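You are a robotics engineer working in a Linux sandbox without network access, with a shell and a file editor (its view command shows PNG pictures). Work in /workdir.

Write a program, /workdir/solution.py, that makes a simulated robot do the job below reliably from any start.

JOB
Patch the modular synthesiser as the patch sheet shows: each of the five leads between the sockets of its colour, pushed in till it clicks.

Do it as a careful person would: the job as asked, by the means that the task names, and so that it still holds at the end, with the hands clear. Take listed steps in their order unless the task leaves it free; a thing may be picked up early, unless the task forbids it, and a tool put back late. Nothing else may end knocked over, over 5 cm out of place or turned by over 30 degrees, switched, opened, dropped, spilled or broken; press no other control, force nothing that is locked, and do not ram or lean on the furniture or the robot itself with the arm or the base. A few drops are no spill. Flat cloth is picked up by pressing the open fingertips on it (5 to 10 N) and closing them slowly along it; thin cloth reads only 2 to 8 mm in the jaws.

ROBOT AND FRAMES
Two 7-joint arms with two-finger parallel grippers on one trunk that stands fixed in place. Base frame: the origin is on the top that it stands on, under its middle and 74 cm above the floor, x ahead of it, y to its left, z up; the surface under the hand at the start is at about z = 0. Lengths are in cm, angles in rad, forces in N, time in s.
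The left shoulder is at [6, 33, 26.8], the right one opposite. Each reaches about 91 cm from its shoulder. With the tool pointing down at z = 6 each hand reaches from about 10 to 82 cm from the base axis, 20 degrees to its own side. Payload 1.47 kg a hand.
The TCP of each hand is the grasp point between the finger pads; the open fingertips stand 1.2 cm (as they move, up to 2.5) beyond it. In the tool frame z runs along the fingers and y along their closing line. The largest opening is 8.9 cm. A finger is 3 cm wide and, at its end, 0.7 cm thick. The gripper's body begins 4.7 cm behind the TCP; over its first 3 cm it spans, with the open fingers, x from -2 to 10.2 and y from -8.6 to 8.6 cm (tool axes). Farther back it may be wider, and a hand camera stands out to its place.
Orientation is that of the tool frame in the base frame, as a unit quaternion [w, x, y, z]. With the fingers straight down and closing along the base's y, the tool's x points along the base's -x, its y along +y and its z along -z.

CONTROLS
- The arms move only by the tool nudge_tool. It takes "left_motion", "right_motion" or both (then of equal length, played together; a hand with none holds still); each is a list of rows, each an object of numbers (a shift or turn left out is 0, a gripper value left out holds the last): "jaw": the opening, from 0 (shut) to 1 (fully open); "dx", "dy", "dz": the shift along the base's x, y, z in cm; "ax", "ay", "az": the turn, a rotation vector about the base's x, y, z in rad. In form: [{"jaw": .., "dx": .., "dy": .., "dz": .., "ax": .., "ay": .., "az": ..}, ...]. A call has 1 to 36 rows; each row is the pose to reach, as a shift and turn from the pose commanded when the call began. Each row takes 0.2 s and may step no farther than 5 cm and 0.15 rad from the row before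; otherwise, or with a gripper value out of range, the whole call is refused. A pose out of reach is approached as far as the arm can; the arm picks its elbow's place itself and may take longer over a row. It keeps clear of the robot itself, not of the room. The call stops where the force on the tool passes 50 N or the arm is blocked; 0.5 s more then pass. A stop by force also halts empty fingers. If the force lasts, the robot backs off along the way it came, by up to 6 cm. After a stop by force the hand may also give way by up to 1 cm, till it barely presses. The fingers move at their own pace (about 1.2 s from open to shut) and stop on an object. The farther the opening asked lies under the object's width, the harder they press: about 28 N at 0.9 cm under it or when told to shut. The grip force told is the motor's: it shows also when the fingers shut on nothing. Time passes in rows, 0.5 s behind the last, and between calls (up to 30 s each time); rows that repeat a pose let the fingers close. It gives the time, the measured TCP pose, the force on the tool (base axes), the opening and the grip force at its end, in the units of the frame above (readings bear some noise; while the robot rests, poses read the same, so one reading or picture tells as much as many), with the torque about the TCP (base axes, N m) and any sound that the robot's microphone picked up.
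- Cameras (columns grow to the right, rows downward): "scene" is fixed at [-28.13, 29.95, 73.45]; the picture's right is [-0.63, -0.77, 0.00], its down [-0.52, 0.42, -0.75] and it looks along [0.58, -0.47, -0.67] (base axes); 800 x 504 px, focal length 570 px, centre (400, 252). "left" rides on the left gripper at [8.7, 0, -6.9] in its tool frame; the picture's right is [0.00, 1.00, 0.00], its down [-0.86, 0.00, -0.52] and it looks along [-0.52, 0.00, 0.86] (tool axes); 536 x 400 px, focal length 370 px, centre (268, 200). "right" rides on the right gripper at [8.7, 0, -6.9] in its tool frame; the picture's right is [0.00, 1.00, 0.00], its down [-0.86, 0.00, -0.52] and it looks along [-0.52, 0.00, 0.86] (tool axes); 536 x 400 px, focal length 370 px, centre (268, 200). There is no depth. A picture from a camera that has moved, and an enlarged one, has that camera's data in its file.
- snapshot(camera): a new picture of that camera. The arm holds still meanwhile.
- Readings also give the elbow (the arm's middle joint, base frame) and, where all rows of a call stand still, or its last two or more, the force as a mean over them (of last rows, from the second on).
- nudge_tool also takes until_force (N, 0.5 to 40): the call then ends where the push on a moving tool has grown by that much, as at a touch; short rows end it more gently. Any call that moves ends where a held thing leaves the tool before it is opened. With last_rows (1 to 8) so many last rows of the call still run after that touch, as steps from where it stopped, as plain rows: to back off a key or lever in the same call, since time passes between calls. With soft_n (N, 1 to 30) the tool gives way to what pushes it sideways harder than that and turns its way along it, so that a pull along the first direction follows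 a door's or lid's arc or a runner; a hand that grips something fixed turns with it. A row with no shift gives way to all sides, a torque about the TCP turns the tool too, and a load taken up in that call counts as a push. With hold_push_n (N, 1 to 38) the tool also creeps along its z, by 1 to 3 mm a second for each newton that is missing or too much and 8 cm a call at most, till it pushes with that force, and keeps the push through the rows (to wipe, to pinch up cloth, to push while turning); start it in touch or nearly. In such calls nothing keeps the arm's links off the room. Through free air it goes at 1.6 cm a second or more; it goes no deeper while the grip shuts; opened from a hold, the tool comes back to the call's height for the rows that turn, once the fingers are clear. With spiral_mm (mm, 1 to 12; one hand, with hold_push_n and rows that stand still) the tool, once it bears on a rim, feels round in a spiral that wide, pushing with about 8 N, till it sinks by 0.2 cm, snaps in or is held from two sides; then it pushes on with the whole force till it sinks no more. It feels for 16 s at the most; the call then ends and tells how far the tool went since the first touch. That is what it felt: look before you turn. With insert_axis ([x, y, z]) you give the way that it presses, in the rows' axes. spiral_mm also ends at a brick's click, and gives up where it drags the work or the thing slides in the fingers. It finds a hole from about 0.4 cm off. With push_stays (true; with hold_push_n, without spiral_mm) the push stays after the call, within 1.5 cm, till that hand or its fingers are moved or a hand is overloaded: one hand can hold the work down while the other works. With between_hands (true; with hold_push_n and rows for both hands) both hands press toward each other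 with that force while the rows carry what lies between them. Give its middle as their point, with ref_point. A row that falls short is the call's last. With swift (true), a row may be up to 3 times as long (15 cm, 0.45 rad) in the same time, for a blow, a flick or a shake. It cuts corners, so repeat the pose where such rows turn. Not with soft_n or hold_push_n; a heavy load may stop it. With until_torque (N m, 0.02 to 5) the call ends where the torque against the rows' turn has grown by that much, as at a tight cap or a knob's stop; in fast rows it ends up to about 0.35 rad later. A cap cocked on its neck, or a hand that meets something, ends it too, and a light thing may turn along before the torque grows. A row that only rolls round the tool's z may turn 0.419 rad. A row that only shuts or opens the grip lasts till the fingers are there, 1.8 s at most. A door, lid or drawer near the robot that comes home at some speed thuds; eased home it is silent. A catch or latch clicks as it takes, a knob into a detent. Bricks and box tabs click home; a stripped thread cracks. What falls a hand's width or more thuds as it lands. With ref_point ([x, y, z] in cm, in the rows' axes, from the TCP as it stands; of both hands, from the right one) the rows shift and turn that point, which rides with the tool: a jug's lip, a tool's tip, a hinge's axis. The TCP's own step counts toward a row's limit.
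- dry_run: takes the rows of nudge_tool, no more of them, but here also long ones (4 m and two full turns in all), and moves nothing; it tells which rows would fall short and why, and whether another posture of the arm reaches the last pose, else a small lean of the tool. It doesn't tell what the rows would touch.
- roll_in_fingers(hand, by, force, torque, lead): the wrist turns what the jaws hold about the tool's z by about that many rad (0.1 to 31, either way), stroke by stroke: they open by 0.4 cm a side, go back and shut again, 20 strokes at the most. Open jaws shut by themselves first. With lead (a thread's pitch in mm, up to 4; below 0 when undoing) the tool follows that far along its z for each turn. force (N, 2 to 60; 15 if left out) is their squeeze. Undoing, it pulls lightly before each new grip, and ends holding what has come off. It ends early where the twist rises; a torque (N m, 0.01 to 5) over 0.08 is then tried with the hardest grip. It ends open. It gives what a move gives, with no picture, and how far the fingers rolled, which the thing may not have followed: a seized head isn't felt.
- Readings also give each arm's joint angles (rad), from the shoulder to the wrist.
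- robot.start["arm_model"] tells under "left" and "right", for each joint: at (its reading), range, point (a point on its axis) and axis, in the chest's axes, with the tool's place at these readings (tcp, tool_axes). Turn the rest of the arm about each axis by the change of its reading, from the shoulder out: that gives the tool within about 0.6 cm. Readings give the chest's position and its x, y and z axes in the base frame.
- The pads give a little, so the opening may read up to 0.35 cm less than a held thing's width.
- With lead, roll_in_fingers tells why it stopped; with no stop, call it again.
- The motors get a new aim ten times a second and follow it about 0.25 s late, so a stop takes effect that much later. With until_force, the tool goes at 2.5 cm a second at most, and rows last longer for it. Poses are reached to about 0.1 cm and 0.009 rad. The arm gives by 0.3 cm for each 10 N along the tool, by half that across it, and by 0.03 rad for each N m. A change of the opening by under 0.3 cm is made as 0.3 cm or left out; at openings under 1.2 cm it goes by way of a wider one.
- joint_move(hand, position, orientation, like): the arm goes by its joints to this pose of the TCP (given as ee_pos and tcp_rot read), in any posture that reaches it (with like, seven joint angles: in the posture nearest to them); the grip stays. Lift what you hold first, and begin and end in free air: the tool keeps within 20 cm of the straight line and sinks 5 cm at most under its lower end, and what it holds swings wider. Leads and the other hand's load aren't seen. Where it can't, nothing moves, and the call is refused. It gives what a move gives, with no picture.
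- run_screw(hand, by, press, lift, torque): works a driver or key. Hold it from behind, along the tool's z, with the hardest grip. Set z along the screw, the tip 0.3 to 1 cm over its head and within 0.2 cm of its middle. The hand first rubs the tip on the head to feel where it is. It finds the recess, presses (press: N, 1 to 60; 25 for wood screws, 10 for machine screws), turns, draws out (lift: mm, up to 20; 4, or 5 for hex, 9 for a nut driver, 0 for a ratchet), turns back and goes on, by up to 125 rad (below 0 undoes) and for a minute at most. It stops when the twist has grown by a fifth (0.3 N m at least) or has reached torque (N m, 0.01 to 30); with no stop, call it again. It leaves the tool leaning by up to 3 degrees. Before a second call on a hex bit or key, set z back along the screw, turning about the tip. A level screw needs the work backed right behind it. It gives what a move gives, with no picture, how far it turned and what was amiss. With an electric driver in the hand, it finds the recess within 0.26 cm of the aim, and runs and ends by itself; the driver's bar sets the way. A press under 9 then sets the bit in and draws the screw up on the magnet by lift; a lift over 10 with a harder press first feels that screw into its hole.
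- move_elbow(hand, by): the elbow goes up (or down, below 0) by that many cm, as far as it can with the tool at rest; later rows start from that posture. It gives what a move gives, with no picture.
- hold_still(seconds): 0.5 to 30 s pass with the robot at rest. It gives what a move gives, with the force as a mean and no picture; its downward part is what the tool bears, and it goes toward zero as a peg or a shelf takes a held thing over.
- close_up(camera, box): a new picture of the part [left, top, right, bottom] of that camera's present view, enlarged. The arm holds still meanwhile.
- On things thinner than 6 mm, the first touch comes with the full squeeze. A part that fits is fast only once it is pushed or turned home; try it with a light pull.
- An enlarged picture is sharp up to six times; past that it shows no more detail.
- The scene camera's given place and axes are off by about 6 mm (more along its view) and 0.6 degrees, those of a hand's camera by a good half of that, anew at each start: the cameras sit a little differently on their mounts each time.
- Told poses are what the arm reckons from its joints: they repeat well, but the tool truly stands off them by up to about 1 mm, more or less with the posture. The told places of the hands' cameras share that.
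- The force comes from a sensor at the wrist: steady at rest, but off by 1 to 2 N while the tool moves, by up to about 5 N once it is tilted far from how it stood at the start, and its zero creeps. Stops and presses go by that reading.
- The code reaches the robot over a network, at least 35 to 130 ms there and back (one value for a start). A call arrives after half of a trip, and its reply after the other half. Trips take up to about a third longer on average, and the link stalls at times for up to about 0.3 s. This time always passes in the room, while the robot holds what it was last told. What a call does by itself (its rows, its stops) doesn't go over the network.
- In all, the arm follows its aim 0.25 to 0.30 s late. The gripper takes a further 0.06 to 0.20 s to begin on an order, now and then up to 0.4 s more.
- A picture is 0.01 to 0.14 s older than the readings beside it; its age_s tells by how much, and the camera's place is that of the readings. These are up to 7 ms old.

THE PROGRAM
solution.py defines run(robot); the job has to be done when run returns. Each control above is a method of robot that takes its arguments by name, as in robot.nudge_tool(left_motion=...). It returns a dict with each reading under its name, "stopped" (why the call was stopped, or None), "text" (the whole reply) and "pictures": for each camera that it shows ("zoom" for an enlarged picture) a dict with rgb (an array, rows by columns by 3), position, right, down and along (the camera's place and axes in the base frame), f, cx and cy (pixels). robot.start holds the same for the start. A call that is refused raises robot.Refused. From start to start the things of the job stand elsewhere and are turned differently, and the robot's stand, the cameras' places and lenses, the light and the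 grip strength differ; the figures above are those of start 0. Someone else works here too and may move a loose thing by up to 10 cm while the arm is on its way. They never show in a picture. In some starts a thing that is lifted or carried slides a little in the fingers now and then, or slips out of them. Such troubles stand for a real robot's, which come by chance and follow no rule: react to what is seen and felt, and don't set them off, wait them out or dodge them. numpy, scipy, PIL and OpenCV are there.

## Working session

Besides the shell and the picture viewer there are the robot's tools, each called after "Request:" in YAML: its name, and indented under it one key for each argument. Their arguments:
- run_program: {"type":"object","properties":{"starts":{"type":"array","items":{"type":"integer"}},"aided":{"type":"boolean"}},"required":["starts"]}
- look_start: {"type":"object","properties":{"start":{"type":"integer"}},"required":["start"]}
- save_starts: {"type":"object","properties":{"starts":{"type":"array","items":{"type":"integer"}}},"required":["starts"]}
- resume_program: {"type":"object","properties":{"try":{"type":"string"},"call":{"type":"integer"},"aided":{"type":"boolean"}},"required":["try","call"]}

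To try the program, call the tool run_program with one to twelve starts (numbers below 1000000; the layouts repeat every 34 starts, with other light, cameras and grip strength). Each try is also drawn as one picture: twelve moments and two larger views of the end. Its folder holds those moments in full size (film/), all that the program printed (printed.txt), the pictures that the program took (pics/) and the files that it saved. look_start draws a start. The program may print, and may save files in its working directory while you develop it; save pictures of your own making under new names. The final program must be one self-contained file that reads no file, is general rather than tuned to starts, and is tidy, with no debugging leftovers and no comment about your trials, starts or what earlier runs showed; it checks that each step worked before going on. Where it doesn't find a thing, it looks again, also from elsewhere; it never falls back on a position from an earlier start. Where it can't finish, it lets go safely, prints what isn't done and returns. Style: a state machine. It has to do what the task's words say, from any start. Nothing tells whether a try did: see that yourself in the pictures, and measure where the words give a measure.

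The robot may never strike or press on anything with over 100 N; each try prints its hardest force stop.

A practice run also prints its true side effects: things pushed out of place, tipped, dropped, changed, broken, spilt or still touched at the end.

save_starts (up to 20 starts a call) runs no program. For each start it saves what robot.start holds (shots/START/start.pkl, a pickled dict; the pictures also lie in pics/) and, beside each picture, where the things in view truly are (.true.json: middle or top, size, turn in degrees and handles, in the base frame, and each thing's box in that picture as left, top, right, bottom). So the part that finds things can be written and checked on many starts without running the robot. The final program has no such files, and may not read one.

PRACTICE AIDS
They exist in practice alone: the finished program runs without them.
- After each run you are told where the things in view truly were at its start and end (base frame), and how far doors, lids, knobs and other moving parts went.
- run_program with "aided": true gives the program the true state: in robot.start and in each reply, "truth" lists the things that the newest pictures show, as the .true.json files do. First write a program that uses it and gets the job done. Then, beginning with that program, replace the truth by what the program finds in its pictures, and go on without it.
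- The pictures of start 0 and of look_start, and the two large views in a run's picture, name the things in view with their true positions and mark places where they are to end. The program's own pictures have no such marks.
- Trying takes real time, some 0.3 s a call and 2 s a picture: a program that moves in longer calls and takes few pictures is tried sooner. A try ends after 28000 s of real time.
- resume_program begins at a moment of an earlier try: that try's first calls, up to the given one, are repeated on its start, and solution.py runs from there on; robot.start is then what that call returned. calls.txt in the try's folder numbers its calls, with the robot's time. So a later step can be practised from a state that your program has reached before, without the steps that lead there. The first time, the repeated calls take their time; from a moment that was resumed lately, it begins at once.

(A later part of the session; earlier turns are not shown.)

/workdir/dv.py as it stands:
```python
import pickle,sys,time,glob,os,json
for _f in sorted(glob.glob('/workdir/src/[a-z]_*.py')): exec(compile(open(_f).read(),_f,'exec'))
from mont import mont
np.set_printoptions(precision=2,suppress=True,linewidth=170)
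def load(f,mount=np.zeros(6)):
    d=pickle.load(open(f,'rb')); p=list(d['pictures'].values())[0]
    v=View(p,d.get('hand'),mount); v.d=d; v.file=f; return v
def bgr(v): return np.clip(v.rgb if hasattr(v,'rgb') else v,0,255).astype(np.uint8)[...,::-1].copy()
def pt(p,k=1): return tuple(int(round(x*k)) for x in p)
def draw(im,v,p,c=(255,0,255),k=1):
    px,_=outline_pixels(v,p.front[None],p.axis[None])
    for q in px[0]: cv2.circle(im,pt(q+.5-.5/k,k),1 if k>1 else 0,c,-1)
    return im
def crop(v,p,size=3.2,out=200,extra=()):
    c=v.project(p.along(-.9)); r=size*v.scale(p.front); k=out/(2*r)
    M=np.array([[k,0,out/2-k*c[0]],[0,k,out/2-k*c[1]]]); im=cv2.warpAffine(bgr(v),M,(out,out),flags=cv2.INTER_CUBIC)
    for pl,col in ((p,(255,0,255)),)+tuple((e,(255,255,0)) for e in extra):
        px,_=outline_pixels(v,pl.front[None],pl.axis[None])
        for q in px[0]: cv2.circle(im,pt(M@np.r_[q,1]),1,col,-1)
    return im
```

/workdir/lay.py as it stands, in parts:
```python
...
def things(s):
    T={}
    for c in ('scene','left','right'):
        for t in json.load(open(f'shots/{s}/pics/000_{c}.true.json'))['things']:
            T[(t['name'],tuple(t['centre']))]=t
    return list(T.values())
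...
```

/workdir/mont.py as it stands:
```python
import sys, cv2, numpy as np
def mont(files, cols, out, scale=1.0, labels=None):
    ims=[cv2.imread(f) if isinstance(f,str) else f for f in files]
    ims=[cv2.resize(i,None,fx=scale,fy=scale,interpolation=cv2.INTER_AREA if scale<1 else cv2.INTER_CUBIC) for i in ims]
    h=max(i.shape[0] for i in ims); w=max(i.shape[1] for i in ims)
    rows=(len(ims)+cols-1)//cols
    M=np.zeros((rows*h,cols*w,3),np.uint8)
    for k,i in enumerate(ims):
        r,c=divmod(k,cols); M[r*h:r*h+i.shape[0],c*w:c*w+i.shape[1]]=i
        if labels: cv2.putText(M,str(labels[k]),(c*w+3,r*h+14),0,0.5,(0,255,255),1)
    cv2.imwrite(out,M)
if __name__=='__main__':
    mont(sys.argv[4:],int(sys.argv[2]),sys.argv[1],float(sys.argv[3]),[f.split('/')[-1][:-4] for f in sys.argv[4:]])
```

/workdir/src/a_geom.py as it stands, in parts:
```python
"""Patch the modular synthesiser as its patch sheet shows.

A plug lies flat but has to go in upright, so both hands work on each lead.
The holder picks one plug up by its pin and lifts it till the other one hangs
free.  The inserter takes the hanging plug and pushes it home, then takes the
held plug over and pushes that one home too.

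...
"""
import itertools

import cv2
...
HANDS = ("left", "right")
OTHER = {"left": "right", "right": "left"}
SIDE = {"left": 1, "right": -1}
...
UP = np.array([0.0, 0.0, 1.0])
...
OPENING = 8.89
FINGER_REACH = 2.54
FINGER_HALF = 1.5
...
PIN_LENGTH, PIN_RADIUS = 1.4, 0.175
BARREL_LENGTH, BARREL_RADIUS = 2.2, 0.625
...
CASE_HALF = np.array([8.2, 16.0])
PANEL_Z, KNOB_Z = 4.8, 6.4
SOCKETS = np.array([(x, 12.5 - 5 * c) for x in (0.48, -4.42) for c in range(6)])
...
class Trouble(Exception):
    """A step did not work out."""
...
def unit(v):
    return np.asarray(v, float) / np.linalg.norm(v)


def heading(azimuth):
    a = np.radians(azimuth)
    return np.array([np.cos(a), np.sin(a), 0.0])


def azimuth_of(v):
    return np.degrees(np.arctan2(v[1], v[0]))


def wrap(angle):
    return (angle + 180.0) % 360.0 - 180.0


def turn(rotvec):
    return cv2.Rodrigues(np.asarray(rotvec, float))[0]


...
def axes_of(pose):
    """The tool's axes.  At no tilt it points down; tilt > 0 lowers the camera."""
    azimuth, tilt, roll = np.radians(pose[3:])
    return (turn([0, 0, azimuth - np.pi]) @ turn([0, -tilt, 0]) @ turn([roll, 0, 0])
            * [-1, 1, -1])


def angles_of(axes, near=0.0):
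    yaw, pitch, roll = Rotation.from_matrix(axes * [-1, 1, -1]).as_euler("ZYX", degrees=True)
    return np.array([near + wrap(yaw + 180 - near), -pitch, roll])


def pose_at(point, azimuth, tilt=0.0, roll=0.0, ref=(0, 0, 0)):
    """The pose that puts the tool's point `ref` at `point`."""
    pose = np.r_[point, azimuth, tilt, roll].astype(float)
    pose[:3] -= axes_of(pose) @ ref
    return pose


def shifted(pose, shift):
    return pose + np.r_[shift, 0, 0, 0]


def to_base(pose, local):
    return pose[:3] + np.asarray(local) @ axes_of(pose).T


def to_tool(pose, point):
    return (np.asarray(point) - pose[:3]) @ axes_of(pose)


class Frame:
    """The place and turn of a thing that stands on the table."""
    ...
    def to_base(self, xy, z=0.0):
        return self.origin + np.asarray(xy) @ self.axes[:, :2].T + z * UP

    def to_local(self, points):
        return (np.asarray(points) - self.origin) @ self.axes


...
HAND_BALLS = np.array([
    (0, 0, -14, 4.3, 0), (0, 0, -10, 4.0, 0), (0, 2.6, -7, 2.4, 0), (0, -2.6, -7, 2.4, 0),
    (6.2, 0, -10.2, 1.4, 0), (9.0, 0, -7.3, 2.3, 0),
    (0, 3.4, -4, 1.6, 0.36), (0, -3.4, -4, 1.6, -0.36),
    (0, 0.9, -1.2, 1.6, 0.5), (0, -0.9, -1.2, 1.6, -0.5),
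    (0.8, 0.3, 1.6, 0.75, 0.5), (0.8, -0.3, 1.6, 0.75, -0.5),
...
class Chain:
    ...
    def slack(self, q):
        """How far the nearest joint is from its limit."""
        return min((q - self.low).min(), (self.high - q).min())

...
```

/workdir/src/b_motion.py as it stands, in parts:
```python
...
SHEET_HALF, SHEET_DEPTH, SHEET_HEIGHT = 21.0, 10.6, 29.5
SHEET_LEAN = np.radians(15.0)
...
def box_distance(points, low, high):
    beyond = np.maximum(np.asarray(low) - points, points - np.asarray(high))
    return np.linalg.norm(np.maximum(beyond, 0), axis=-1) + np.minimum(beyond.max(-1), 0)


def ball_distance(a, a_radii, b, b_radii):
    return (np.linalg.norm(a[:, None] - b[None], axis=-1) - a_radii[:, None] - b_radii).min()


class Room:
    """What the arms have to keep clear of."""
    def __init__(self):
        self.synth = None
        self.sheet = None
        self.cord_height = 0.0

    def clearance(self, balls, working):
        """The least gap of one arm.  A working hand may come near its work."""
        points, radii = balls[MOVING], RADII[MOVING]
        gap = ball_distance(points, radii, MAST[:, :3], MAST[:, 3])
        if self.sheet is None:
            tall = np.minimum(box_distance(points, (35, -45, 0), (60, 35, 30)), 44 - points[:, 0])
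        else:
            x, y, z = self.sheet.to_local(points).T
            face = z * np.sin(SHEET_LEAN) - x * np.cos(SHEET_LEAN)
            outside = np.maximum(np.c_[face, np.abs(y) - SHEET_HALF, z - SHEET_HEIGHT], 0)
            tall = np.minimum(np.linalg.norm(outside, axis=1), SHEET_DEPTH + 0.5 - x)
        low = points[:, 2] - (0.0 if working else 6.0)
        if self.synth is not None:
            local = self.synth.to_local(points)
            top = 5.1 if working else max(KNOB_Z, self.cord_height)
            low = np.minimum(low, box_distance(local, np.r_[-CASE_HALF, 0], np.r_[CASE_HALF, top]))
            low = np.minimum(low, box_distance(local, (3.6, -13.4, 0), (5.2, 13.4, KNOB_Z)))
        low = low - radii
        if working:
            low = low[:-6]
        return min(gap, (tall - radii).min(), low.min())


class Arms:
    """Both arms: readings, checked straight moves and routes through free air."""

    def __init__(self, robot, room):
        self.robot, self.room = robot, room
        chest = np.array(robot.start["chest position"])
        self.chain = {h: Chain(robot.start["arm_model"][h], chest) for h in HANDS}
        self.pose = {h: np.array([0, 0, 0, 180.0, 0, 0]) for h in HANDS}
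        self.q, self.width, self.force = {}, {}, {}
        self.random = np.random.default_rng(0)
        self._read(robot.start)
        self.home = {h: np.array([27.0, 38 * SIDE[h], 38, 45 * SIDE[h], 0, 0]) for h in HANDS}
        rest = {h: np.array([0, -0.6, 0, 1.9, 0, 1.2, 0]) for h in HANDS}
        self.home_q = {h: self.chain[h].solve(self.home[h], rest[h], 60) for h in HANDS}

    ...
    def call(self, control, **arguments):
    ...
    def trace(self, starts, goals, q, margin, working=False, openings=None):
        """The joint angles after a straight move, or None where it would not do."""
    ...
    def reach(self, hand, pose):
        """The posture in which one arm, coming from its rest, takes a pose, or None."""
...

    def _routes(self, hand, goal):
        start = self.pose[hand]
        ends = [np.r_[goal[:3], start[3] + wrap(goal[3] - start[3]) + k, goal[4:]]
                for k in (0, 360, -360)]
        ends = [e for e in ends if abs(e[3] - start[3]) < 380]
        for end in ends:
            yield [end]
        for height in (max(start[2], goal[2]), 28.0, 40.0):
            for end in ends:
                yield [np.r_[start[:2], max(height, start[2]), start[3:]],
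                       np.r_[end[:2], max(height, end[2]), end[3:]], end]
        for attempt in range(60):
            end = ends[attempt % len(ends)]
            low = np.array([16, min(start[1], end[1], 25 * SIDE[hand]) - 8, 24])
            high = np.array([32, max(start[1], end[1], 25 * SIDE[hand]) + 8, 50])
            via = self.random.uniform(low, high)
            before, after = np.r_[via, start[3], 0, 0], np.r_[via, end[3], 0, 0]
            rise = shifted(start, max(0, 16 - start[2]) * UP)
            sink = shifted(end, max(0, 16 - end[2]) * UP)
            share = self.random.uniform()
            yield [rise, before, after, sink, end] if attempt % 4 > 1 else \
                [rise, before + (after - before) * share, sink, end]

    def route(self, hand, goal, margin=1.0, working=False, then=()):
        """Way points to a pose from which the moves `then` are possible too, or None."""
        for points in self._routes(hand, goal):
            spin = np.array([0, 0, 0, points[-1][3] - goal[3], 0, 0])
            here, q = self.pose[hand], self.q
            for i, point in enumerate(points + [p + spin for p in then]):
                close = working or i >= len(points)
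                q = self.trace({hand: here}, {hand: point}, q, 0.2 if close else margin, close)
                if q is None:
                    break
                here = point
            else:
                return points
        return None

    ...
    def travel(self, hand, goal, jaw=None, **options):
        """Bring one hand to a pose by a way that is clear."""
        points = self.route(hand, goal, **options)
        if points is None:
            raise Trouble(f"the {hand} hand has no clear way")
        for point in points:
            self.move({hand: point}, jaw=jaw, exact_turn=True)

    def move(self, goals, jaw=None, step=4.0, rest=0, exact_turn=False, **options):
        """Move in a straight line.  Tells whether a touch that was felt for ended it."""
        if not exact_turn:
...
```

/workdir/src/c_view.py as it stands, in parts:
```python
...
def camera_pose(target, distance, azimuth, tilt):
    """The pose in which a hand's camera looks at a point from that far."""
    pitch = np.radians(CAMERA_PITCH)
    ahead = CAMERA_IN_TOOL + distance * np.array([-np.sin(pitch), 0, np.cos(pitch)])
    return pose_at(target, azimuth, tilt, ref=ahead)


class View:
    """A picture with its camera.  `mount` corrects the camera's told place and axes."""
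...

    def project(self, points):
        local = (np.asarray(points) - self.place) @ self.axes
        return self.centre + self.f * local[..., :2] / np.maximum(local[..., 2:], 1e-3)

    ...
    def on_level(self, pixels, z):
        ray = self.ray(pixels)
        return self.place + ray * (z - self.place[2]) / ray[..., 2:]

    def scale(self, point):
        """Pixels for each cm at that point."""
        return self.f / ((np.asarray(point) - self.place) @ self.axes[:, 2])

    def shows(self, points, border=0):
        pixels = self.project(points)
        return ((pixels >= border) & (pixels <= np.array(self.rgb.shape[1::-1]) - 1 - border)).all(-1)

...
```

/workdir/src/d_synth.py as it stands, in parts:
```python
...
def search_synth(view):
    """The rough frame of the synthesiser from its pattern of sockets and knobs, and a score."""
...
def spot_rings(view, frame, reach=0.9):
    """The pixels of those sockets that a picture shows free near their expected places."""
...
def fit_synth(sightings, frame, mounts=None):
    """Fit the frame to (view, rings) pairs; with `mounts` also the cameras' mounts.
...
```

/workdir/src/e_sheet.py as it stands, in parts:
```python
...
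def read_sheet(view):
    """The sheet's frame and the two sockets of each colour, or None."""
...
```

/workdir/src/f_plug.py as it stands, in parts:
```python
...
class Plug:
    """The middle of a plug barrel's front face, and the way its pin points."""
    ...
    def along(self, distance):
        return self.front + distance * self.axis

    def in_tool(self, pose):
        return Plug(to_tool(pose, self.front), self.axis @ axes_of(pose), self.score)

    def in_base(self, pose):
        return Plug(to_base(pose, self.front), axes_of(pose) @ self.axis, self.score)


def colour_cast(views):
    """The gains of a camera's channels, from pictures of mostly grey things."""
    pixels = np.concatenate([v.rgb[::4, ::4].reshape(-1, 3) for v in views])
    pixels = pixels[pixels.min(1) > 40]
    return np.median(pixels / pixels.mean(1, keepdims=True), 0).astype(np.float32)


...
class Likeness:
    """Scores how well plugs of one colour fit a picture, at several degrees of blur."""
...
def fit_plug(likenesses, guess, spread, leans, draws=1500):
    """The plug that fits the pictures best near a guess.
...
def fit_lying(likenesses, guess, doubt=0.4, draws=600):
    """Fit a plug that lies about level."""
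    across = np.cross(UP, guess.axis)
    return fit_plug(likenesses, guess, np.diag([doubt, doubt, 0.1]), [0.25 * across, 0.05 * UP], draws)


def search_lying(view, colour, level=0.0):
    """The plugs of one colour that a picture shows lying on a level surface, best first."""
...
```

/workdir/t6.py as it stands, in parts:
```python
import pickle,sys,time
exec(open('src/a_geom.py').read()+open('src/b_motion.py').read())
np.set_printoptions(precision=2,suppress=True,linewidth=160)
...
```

```bash
cd /workdir && python - <<'EOF'
s=open('src/b_motion.py').read()
s=s.replace('''        self.cord_height = 0.0

''','''        self.cord_height = 0.0
        self.cord = np.zeros((0, 3))

    def hides(self, eye, point):
        """Whether something that stands on the table is in the way of a look at a point."""
        points = point + np.linspace(0, 1, 60)[:, None] ** 2 * (eye - point)
        shoulders = np.array([(6, 33), (6, -33), (0, 0)])
        radii = np.where(points[:, 2:] < 3, [7.6, 7.6, 5.2], [5.5, 5.5, 3.5])
        hidden = (np.linalg.norm(points[:, None, :2] - shoulders, axis=-1) < radii).any(1)
        hidden &= points[:, 2] < 25
        hidden |= box_distance(self.synth.to_local(points), np.r_[-CASE_HALF, 0], np.r_[CASE_HALF, 5.1]) < 0
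        if self.sheet is not None:
            hidden |= self.sheet_distance(points) <= 0
        return hidden.any()

    def sheet_distance(self, points):
        """The distance from the sheet and from the wall behind it."""
        if self.sheet is None:
            return np.minimum(box_distance(points, (35, -45, 0), (60, 35, 30)), 44 - points[:, 0])
        x, y, z = self.sheet.to_local(points).T
        face = z * np.sin(SHEET_LEAN) - x * np.cos(SHEET_LEAN)
        outside = np.maximum(np.c_[face, np.abs(y) - SHEET_HALF, z - SHEET_HEIGHT], 0)
        return np.minimum(np.linalg.norm(outside, axis=1), SHEET_DEPTH + 0.5 - x)

''')
a=s.index('        if self.sheet is None:\n            tall'); b=s.index('class Arms')
s=s[:a]+'''        gap = min(gap, (self.sheet_distance(points) - radii).min())
        if len(self.cord) and not working:
            gap = min(gap, ball_distance(points, radii, self.cord, 1.0))
        low = points[:, 2] - radii - (0.0 if working else 6.0)
        gap = min(gap, low[:-6].min() if working else low.min())
        if self.synth is not None:
            local = self.synth.to_local(points)
            top = PANEL_Z - 0.4 if working else max(KNOB_Z, self.cord_height)
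            case = box_distance(local, np.r_[-CASE_HALF, 0], np.r_[CASE_HALF, top])
            knobs = box_distance(local, (3.6, -13.4, 0), (5.2, 13.4, KNOB_Z))
            gap = min(gap, (np.minimum(case, knobs) - radii).min())
        return gap


'''+s[b:]
s=s.replace("np.array([27.0, 38 * SIDE[h], 38, 45 * SIDE[h], 0, 0])","np.array([25.0, 50 * SIDE[h], 40, 45 * SIDE[h], 0, 0])")
s=s.replace('''    def _routes(self, hand, goal):''','''    def _routes(self, hand, goal, floor):''')
s=s.replace('''            low = np.array([16, min(start[1], end[1], 25 * SIDE[hand]) - 8, 24])
            high = np.array([32, max(start[1], end[1], 25 * SIDE[hand]) + 8, 50])
''','''            low = [16, min(start[1], end[1], 25 * SIDE[hand]) - 8, max(24, floor)]
            high = [25 if floor else 32, max(start[1], end[1], 25 * SIDE[hand]) + 8, max(50, floor + 4)]
''')
s=s.replace('''working=False, then=()):''','''working=False, then=(), floor=0.0):''')
s=s.replace('''self._routes(hand, goal):''','''self._routes(hand, goal, floor):''')
open('src/b_motion.py','w').write(s)
s=open('src/c_view.py').read()
s=s.replace('''    def project(self, points):''','''    def in_tool(self, pose):
        """The same picture, with its camera given in the frame of the hand at a pose."""
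        view = copy.copy(self)
        view.place, view.axes = to_tool(pose, self.place), axes_of(pose).T @ self.axes
        return view

    def project(self, points):''')
open('src/c_view.py','w').write(s)
s=open('src/a_geom.py').read()
s=s.replace("import itertools\n","import copy\nimport enum\nimport itertools\n")
open('src/a_geom.py','w').write(s)
s=open('src/d_synth.py').read().replace("synthesiser\n\n\n\n\ndef","synthesiser\n\ndef")
open('src/d_synth.py','w').write(s)
EOF
cat > src/g_eyes.py <<'EOF'


# ------------------------------------------------------------------ looking

class Eyes:
    """Takes pictures with the hands' cameras and finds the things of the job in them."""

    def __init__(self, arms, room):
        self.arms, self.room = arms, room
        self.mounts = {h: np.zeros(6) for h in HANDS}
        self.casts = dict.fromkeys(HANDS)
        self.lenses = {h: View(arms.robot.start["pictures"][h], h).in_tool(arms.pose[h]) for h in HANDS}

    def look(self, hand, at=None, width=None):
        """A picture from a hand; with `at`, enlarged to that width round that point."""
        if at is None:
            picture = self.arms.call("snapshot", camera=hand)["pictures"][hand]
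        else:
            lens, point = self.lenses[hand], to_tool(self.arms.pose[hand], at)
            size = np.array(lens.rgb.shape[1::-1])
            half = size / 2 * min(1, width * lens.scale(point) / size[0])
            middle = np.clip(lens.project(point), half, size - half)
            box = np.r_[middle - half, middle + half].round().astype(int).tolist()
            picture = self.arms.call("close_up", camera=hand, box=box)["pictures"]["zoom"]
        return View(picture, hand, self.mounts[hand], self.casts[hand])

    def views_from(self, hand, poses):
        """Pictures from those of the poses that the hand can get to."""
        for pose in poses:
            points = self.arms.route(hand, pose)
            if points is not None:
                self.arms.follow(hand, points, OPENING)
                yield self.look(hand)

    def find_synth(self, hand):
        poses = [camera_pose([24, y, PANEL_Z], 50, 0, tilt)
                 for y, tilt in ((-7, -22), (-22, -22), (8, -22), (-7, -30))]
        for view in self.views_from(hand, poses):
            if self.place_synth(view, 0.5):
                return view
        raise Trouble("the synthesiser is not to be seen")

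    def place_synth(self, view, least_score):
        """Search a whole picture for the synthesiser.  Tells whether it was found."""
        frame, score = search_synth(view)
        if score < least_score:
            return False
        rings = spot_rings(view, frame)
        self.room.synth = fit_synth([(view, rings)], frame)[0] if len(rings) >= 3 else frame
        return True

    def follow_synth(self, view, taken):
        """Make sure that the synthesiser still stands where it did, and refine its place."""
        free = [i for i, socket in enumerate(self.room.synth.to_base(SOCKETS, PANEL_Z))
                if i not in taken and view.shows(socket, 20)]
        rings = {i: pixel for i, pixel in spot_rings(view, self.room.synth).items() if i in free}
        if len(rings) < max(2, 0.4 * len(free)):
            return False
        frame, _, agreeing = fit_synth([(view, rings)], self.room.synth)
        if agreeing < max(2, 0.4 * len(free)):
            return False
        if agreeing >= 4:
            self.room.synth = frame
        return True

    def calibrate(self, hand):
        """Find how a camera sits on its mount, from the sockets seen from several sides."""
        side, middle = SIDE[hand], self.room.synth.to_base((-1, 0), PANEL_Z)
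        poses = [camera_pose(middle, distance, azimuth, tilt) for azimuth, tilt, distance in (
            (-90 * side, -5, 20), (-45 * side, -31, 36), (0, -25, 24), (90 * side, 0, 24), (180 * side, 0, 30))]
        views = []
        for view in self.views_from(hand, poses):
            if not self.follow_synth(view, ()):
                raise Trouble("the synthesiser has moved")
            views.append(view)
        sightings = [(view, spot_rings(view, self.room.synth)) for view in views]
        frame, mounts, agreeing = fit_synth(sightings, self.room.synth, {hand: self.mounts[hand]})
        if len(views) < 2 or agreeing < 0.8 * sum(len(rings) for _, rings in sightings):
            raise Trouble(f"the {hand} camera could not be calibrated")
        self.room.synth, self.mounts[hand], self.casts[hand] = frame, mounts[hand], colour_cast(views)

    def read_patch(self, hand):
        """The two sockets of each colour, as the patch sheet shows them."""
        y = self.room.synth.origin[1]
        poses = [camera_pose([42, y + aside, 16], distance, 180, tilt)
                 for aside, distance, tilt in ((0, 34, 28), (-9, 36, 24), (9, 36, 24), (0, 40, 15))]
        for view in self.views_from(hand, poses):
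            reading = read_sheet(view)
            if reading:
                self.room.sheet, patch = reading
                return patch
        raise Trouble("the patch sheet could not be read")

    def table_views(self, hand):
        """Pictures of the table on one hand's side of the synthesiser."""
        side, y = SIDE[hand], self.room.synth.origin[1]
        return self.views_from(hand, [camera_pose([x, y + side * aside, 0], 42, azimuth * side, -25)
                                      for x, aside, azimuth in ((22, 25, 90), (22, 44, 90), (22, 33, 0),
                                                                (16, 20, 0), (30, 28, 45))])

    def lying_plugs(self, view, colour):
        least = 0.8 if colour == "white" else 0.66
        return [plug for plug in search_lying(view, colour)
                if plug.score > least and not self.room.hides(view.place, plug.along(-BARREL_LENGTH / 2))]

    def refine_lying(self, hand, colour, plug, earlier=()):
        """A closer fit of a lying plug (None if it is not there), and what it rests on."""
        like = Likeness(self.look(hand, plug.along(-0.5), 12), colour, plug.front)
        fitted = fit_lying([like], plug)
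        if fitted.score < 0.6:
            return None, like
        if earlier and np.linalg.norm(fitted.front - plug.front) < 0.4:
            fitted = fit_lying([like, *earlier], fitted, 0.15, 200)
        return fitted, like

    def plug_in_air(self, hand, colour, guess, poses, doubt, earlier=()):
        """Fit a plug to pictures from some poses.  Gives it and the pictures' likenesses."""
        likenesses = list(earlier)
        for pose in poses:
            self.arms.move({hand: pose}, rest=1)
            view = self.look(hand, guess.along(-1.2), 12 + 3 * doubt[0])
            likenesses.append(Likeness(view, colour, guess.front))
        across = unit(np.cross(guess.axis, axes_of(poses[0])[:, 0]))
        leans = 0.1 * np.array([across, np.cross(guess.axis, across)])
        plug = fit_plug(likenesses, guess, np.diag(doubt), leans, int(400 + 1200 * np.prod(doubt)))
        if plug.score < 0.45:
            raise Trouble(f"the {colour} plug is not to be seen")
        return plug, likenesses

    def held_plug(self, hand, colour, held, earlier=()):
        """Where a plug sits in the fingers, with the picture and its likeness."""
        pose = self.arms.pose[hand]
        view = self.look(hand, to_base(pose, held.along(0.6)), 9.5)
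        like = Likeness(view.in_tool(pose), colour, held.front, ink=float(colour != "white"))
        plug = fit_plug([like, *earlier], held, np.diag([0.15, 0.05, 0.15]),
                        [(0, 0.015, 0), 0.05 * np.cross(held.axis, (0, 1, 0))], 300)
        return plug, view, like

    def socket_place(self, view, index):
        """Where a socket is by a close picture, or else by the synthesiser's frame."""
        rings = spot_rings(view, self.room.synth, 0.6)
        if index in rings:
            return view.on_level(rings[index], PANEL_Z)
        return self.room.synth.to_base(SOCKETS[index], PANEL_Z)
EOF
cat > src/h_plan.py <<'EOF'


# ----------------------------------------------------------------- planning

PIN_JAW, BARREL_JAW, CATCH_JAW = 2.0, 2.6, 3.4
CARRY_Z = 52.0
# Where the free plug hangs: this far behind the held one and this far below it.
HANG_BACK, HANG_DOWN = 9.7, 29.4
CATCH_SLANT, TAKE_SLANT = 22.0, 15.0


def pin_grip(plug, skew, tilt, roll):
    """The pose that pinches a lying plug's pin, with the camera beyond its tip."""
    level = heading(azimuth_of(plug.axis))
    room = 0.14 + BARREL_RADIUS * (np.sin(np.radians(abs(skew))) + np.tan(np.radians(-tilt)))
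    point = plug.front + room * level
    height = max(0.5, plug.along(PIN_LENGTH / 2)[2])
    below = min(0.48, height - 0.14) - 1.2 * np.sin(np.radians(abs(roll)))
    return pose_at(np.r_[point[:2], height], azimuth_of(level) + skew, tilt, roll,
                   ref=(-FINGER_HALF, 0, FINGER_REACH - below))


def barrel_grip(plug, azimuth, slant, twist=0.0):
    """The pose that takes a plug from behind, slanted so that its cord passes the hand."""
    closing = heading(azimuth - 90)
    closing = turn(np.radians(twist) * plug.axis) @ unit(closing - (closing @ plug.axis) * plug.axis)
    outward = np.cross(closing, plug.axis)
    sin, cos = np.sin(np.radians(slant)), np.cos(np.radians(slant))
    axes = np.c_[sin * plug.axis + cos * outward, closing, cos * plug.axis - sin * outward]
    ends = plug.along(-FINGER_HALF * sin - 0.25)
    return np.r_[ends - FINGER_REACH * axes[:, 2], angles_of(axes, azimuth)]


def between_pads(plug):
    """A plug in the tool's frame, once the fingers have centred it."""
    return Plug(plug.front * [1, 0, 1], plug.axis * [1, 0, 1])


def held_at(slant):
    plug = Plug(np.zeros(3), -UP)
    return plug.in_tool(barrel_grip(plug, 0, slant))


def upright(held, front, azimuth):
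    """The pose that holds a plug upright with its barrel's front at a point."""
    return pose_at(front, azimuth, np.degrees(np.arctan2(held.axis[0], held.axis[2])), ref=held.front)


def backed(pose, x=0.0, y=0.0, z=0.0):
    """A pose shifted along the tool's own axes."""
    return np.r_[to_base(pose, (x, y, z)), pose[3:]]


def hanging_from(pose):
    return Plug(pose[:3] - (HANG_BACK + 1.7) * heading(pose[3]) - HANG_DOWN * UP, -UP)


class Planner:
    """Chooses poses that the arms reach and that keep clear of things."""

    def __init__(self, arms, room):
        self.arms, self.room = arms, room

    def postures(self, poses, openings, margin=0.3):
        """The postures for some poses, with any other arm at rest, or None."""
        q = dict(self.arms.home_q)
        for hand, pose in poses.items():
            q[hand] = self.arms.reach(hand, pose)
            if q[hand] is None or self.arms.chain[hand].slack(q[hand]) < 0.04:
                return None
        return q if self.arms.gap(q, True, openings, poses) > margin else None

    def socket(self, index, height=0.0):
        return self.room.synth.to_base(SOCKETS[index], PANEL_Z + height)

    def pick(self, holder, plug):
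        """The cost of the best pinch of a lying plug and its angles, or None."""
        options = sorted((abs(skew) / 10 - tilt / 6 + abs(roll) / 5, (skew, tilt, roll))
                         for skew in (0, 9, -9, 18, -18) for tilt in (0, -8, -16) for roll in (0, 7, -7))
        for cost, angles in options:
            pose = pin_grip(plug, *angles)
            q = self.postures({holder: pose}, {holder: PIN_JAW}, 0.2)
            if q and self.arms.trace({holder: pose}, {holder: shifted(pose, 11 * UP)}, q, 0.2, True,
                                     {holder: PIN_JAW}):
                return cost, angles
        return None

    def lift(self, holder):
        """The pose to which the holder draws a lead up from the table."""
        here, shoulder = self.arms.pose[holder], self.arms.chain[holder].shoulder
        places = sorted(itertools.product((22, 18, 26), here[1] + np.array([0, 5, -5, 10, -10, 16, -16])),
                        key=lambda p: abs(p[0] - 22) + abs(p[1] - here[1]))
        for place, share in itertools.product(places, (0, 1)):
            swing = wrap(azimuth_of(place - shoulder[:2]) - azimuth_of(here[:3] - shoulder))
            goal = np.r_[place, CARRY_Z, here[3] + share * swing, 0, 0]
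            if self.arms.trace({holder: here}, {holder: goal}, self.arms.q, 0.2, True):
                return goal
        raise Trouble("there is no way to lift the lead")

    def azimuths(self, hand, socket, held, mate, taken):
        """Azimuths for pushing a plug home, best first, with its cord leading to `mate`."""
        ideal = azimuth_of(self.socket(socket) - mate)
        cords = np.array([self.socket(i, h) for i in taken for h in (1, 3, 5, 7, 9)]).reshape(-1, 3)
        options = []
        for off in (0, 20, -20, 40, -40, 55, -55, 70, -70):
            pose = upright(held, self.socket(socket), ideal + off)
            balls = to_base(pose, HAND_BALLS[:, :3] + np.outer(HAND_BALLS[:, 4], [0, BARREL_JAW, 0]))
            gaps = np.linalg.norm(balls[:, None] - cords, axis=-1) - HAND_BALLS[:, 3:4] - 0.6
            crowding = np.maximum(0, 1.5 - gaps.min(0)).reshape(-1, 5).max(1).sum()
            options.append((abs(off) / 60 + crowding, ideal + off, pose))
        for _, azimuth, pose in sorted(options, key=lambda option: option[0]):
            if self.postures({hand: pose}, {hand: BARREL_JAW}):
                yield azimuth

    def beside(self, holder, socket):
        """A point on the holder's side of a socket."""
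        return self.socket(socket) + (0, 10 * SIDE[holder], 0)

    def escorts(self, holder, socket, azimuth):
        """Poses in which the holder keeps the cord slack while the first plug goes in."""
        for off in (0, 20, -20, 40, -40):
            toward = 90 * SIDE[holder] + off
            if abs(wrap(toward - azimuth - 180)) <= 72:
                yield np.r_[self.socket(socket, 28.5) + 11.5 * heading(toward), toward, 0, 0]

    def carry(self, holder, socket, held, azimuth, poses, q):
        """Steps of both hands from their poses to over the first socket, or None."""
        inserter = OTHER[holder]
        jaws = {holder: 0.4, inserter: BARREL_JAW}
        for escort in self.escorts(holder, socket, azimuth):
            steps = [{inserter: upright(held, self.socket(socket, height), azimuth),
                      holder: shifted(escort, lift * UP)} for height, lift in ((18, 16), (8, 5), (0, 0))]
            here, posture = poses, q
            for step in steps:
                for hand in step:
                    step[hand][3] = here[hand][3] + wrap(step[hand][3] - here[hand][3])
                posture = self.arms.trace(here, step, posture, 0.3, True, jaws)
                if posture is None:
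                    break
                here = step
            else:
                return steps
        return None

    def catch(self, holder, socket, taken):
        """The holder's pose and the inserter's azimuth for catching the free plug, or None."""
        inserter, side, held = OTHER[holder], SIDE[holder], held_at(CATCH_SLANT)
        azimuths = list(self.azimuths(inserter, socket, held, self.beside(holder, socket), taken))
        for aside in (14, 8, 0, -8) if azimuths else ():
            y = self.room.synth.origin[1] + side * aside
            for azimuth, swing in itertools.product((-90 * side, -70 * side), (0, -20 * side)):
                toward = 90 * side + swing
                hang = np.r_[np.array([21, y, CARRY_Z]) + (HANG_BACK + 1.7) * heading(toward), toward, 0, 0]
                poses = {holder: hang, inserter: barrel_grip(hanging_from(hang), azimuth, CATCH_SLANT)}
                q = self.postures(poses, {holder: 0.4, inserter: CATCH_JAW}, 1.0)
                if q and all(self.postures({inserter: look}, {inserter: CATCH_JAW})
                             for look in catch_looks(poses[inserter])) \
                        and any(self.carry(holder, socket, held, a, poses, q) for a in azimuths):
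                    return hang, azimuth
        return None

    def takes(self, holder, socket, pinched):
        """Ways to hand the second plug over: the holder's pose, and the grip's azimuth, slant and twist."""
        inserter, side = OTHER[holder], SIDE[holder]
        for twist, off, away in itertools.product((0, 35, -35), (0, 20, -20, 40, -40), (10, 5)):
            azimuth = 90 * side + off
            offer = pose_at(self.socket(socket, 19) + away * heading(azimuth), azimuth, 30, ref=pinched.front)
            grip = barrel_grip(pinched.in_base(offer), azimuth, TAKE_SLANT, twist)
            jaws = {holder: 0.4, inserter: CATCH_JAW}
            if all(self.postures({holder: offer, inserter: pose}, jaws, 0.8) for pose in [grip] + take_looks(grip)):
                yield offer, (azimuth, TAKE_SLANT, twist)

    def lead_fits(self, holder, ends, taken):
        """Whether both plugs of a lead can be put in with this holder."""
        first, second = ends
        pinched = Plug((-FINGER_HALF - 0.15, 0, FINGER_REACH - 0.5), (1, 0, 0))
        seconds = self.azimuths(OTHER[holder], second, held_at(TAKE_SLANT), self.socket(first), taken)
        return (next(seconds, None) is not None and next(self.takes(holder, first, pinched), None) is not None
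                and self.catch(holder, first, taken) is not None)


def catch_looks(grip):
    return [shifted(backed(grip, y=y), 3 * heading(grip[3]) + 8 * UP) for y in (-4.5, 4.5)]


def take_looks(grip):
    return [backed(grip, y=y, z=-4.5) for y in (-3, 3)]
EOF
python - <<'EOF'
s=open('/workdir/src/b_motion.py').read()
s=s.replace('''            raise Trouble(f"the {hand} hand has no clear way")
        for point in points:
''','''            raise Trouble(f"the {hand} hand has no clear way")
        self.follow(hand, points, jaw)

    def follow(self, hand, points, jaw=None):
        for point in points:
''')
open('/workdir/src/b_motion.py','w').write(s)
EOF
cat > t13.py <<'EOF'
from dv import *
L=pickle.load(open('tmp/layouts.pkl','rb'))
PATCH=dict(red=[0,1],yellow=[2,7],green=[4,8],blue=[3,6],white=[9,10])
class Fake:
    class Refused(Exception): pass
    def __init__(s,n): s.start=pickle.load(open(f'shots/{n}/start.pkl','rb'))
def setup(n):
    room=Room(); a=Arms(Fake(n),room); l=L[n]; room.synth=Frame(*l['synth']); room.sheet=Frame(*(l['sheet'] or (38,l['synth'][1],0)))
    return a,room,Planner(a,room),{c:[Plug(p+.9*heading(az),heading(az)) for p,az in ps] for c,ps in l['plugs'].items()}
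if __name__=='__main__':
  for n in range(int(sys.argv[1]),34,2):
    a,room,P,plugs=setup(n); t=time.time(); out=[]; taken=[]
    for c in('red','white','yellow','green','blue'):
        txt=c[0]+':'
        for h in HANDS:
            ends=sorted(PATCH[c],key=lambda i:SIDE[h]*SOCKETS[i][1])
            pk=[x for x in (P.pick(h,p) for p in plugs.get(c,[])) if x]
            fit=P.lead_fits(h,ends,taken)
            txt+=(h[0].upper() if fit else h[0])+('%.1f'%min(pk)[0] if pk else '---')
        out.append(txt); taken+=PATCH[c]
    print('%2d'%n,' '.join(out),'%.0fs'%(time.time()-t))
EOF
export OMP_NUM_THREADS=1 OPENBLAS_NUM_THREADS=1; python t13.py 0 > tmp/o0 & python t13.py 1 > tmp/o1; wait; sort -n tmp/o0 tmp/o1
```

```text
 0 r:L---R0.0 w:l0.0r0.0 y:L0.9R0.9 g:l---R--- b:L0.0R0.0 6s
 1 r:L---R--- w:L0.0R0.0 y:L0.0R0.0 g:L---R0.0 b:L5.9R0.0 3s
 2 r:L0.0R1.4 w:L3.6R--- y:L---R1.3 g:L0.0R1.3 b:L4.1R1.8 3s
 3 r:L1.3R5.0 w:L---R--- y:L2.7R0.0 g:L1.4R2.7 b:L0.0R1.4 3s
 4 r:L0.0R0.0 w:L0.9R--- y:L---R2.7 g:L1.4R2.7 b:L4.1R0.0 3s
 5 r:L4.5R3.6 w:L---R0.0 y:L0.0R0.0 g:L---R5.0 b:L1.3R0.0 3s
 6 r:L1.4R0.0 w:L0.0R0.0 y:L0.0R0.0 g:L4.5R1.8 b:L2.3R0.0 2s
 7 r:L---R0.0 w:l---r0.0 y:L0.0R0.0 g:l---R0.0 b:L1.3R0.0 6s
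 8 r:L---R--- w:L1.3R3.2 y:L0.0R0.0 g:L---R5.0 b:L0.9R0.0 3s
 9 r:L0.0R0.0 w:L0.0R1.3 y:L0.0R0.0 g:L---R--- b:L---R1.3 2s
10 r:L---R--- w:L0.0R0.0 y:L0.0R0.0 g:L---R5.9 b:L1.8R0.0 3s
11 r:L1.4R0.0 w:L0.0R0.0 y:L1.3R0.0 g:L---R--- b:L2.7R0.0 2s
12 r:L0.0R0.0 w:L1.3R--- y:L0.0R0.0 g:L---R5.9 b:L0.0R1.3 2s
13 r:L0.9R4.1 w:L---R--- y:L1.4R0.0 g:L---R--- b:L2.7R0.0 3s
14 r:L0.0R1.3 w:L---R0.0 y:L---R--- g:L---R0.0 b:L0.0R0.0 2s
15 r:L---R4.1 w:L2.7R--- y:L0.0R0.0 g:L3.6R4.5 b:L---R0.9 3s
16 r:L0.0R1.3 w:L0.0R3.6 y:L---R0.0 g:L0.0R0.0 b:L2.7R0.9 2s
17 r:L0.0R0.0 w:L2.7R0.0 y:L0.0R0.0 g:L---R2.7 b:L---R1.4 3s
18 r:L0.0R1.3 w:L0.0R4.1 y:L0.0R0.0 g:L3.2R0.0 b:L---R5.9 2s
19 r:L0.0R0.0 w:L0.0R--- y:L5.9R4.5 g:L1.4R5.9 b:L1.3R1.4 3s
20 r:L---R--- w:L0.0r0.0 y:L0.0R0.0 g:l---R0.0 b:L---R2.7 5s
21 r:L0.0R0.0 w:L0.0R0.0 y:L0.0R0.0 g:L---R0.0 b:L---R2.7 2s
22 r:L0.0R0.0 w:L---R2.7 y:L0.0R0.0 g:L---R4.1 b:L1.4R0.0 2s
23 r:L5.9R4.1 w:L0.9R--- y:L0.0R0.0 g:L---R--- b:L---R2.7 3s
24 r:L---R0.0 w:l3.2r0.0 y:L4.1R4.5 g:l---R0.9 b:L0.0R0.0 6s
25 r:L1.8R4.1 w:L0.0R--- y:L0.0R0.0 g:L---R--- b:L1.4R0.0 3s
26 r:L1.4R0.0 w:L---R3.1 y:L0.0R0.0 g:L---R4.1 b:L0.0R0.0 3s
27 r:L0.0R0.0 w:L0.0R--- y:L1.3R0.0 g:L---R--- b:L1.3R1.3 2s
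28 r:L0.0R0.0 w:L5.9R0.0 y:L0.0R0.0 g:L---R2.7 b:L0.0R0.0 2s
29 r:L3.2R1.3 w:L2.2R--- y:L---R0.0 g:L0.0R0.0 b:L1.3R0.0 2s
30 r:L1.3R1.4 w:L0.0R--- y:L0.0R0.0 g:L0.0R0.0 b:L---R--- 2s
31 r:L5.9R--- w:L0.0R0.0 y:L0.0R0.0 g:L---R0.0 b:L---R1.4 3s
32 r:L---R--- w:L1.3R0.0 y:L1.4R0.0 g:L4.1R0.9 b:L2.3R0.0 2s
33 r:L---R0.0 w:l1.4R0.0 y:L0.0R0.0 g:l---R--- b:L0.0R0.0 3s
```

```bash
cd /workdir && cat > t14.py <<'EOF'
from t13 import *
for n,c,taken in ((0,'white',[0,1]),(7,'white',[0,1]),(24,'white',[0,1]),(7,'green',[0,1,9,10,2,7]),(33,'green',[0,1,9,10,2,7])):
    a,room,P,plugs=setup(n)
    for h in HANDS:
        f,s=sorted(PATCH[c],key=lambda i:SIDE[h]*SOCKETS[i][1])
        pinched = Plug((-FINGER_HALF - 0.15, 0, FINGER_REACH - 0.5), (1, 0, 0))
        print(n,c,h,P.socket(f),np.round(list(P.azimuths(OTHER[h],f,held_at(22),P.beside(h,f),taken))),np.round(list(P.azimuths(OTHER[h],s,held_at(15),P.socket(f),taken+[f]))),len(list(P.takes(h,f,pinched))),P.catch(h,f,taken))
EOF
python t14.py
```

```text
0 white left [ 21.81 -29.27   4.8 ] [-50. -35. -20.] [99. 44. 29. 59. 79.] 16 None
0 white right [ 21.03 -24.33   4.8 ] [110. 130.  50.  35.] [ -81.  -61. -101.  -41.  -26.  -11.] 4 None
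7 white left [ 20.54 -30.08   4.8 ] [-50. -35. -20.] [91. 36. 21. 51. 71.] 15 None
7 white right [ 20.46 -25.08   4.8 ] [110. 130.  35.  50.] [-89. -69. -49. -34. -19.] 4 None
24 white left [ 20.31 -32.22   4.8 ] [-50. -35. -20.] [ 93. 133.  38.  23.  53.] 12 None
24 white right [ 20.05 -27.23   4.8 ] [110.  35.  50.] [-32. -17.] 5 None
7 green left [ 25.44 -29.99   4.8 ] [ -70.  -50.  -35.  -20.  -90. -110.] [117.  97.  77.  47.  62.] 23 None
7 green right [ 20.37 -20.08   4.8 ] [145. 160. 110. 130.  20.  35.  50.] [ -23.   -8.    7. -118. -133.] 5 (array([ 21. , -47.9,  52. , -90. ,   0. ,   0. ]), 70)
33 green left [ 27.22 -30.55   4.8 ] [-70. -50. -35. -90.] [123. 143. 103.  83.  53.  68.] 19 None
33 green right [ 21.14 -21.22   4.8 ] [145. 110. 130.  20.  50.  35.  70.] [ -17.   -2.   13. -127.] 9 (array([ 21.  , -48.57,  52.  , -90.  ,   0.  ,   0.  ]), 70)
```

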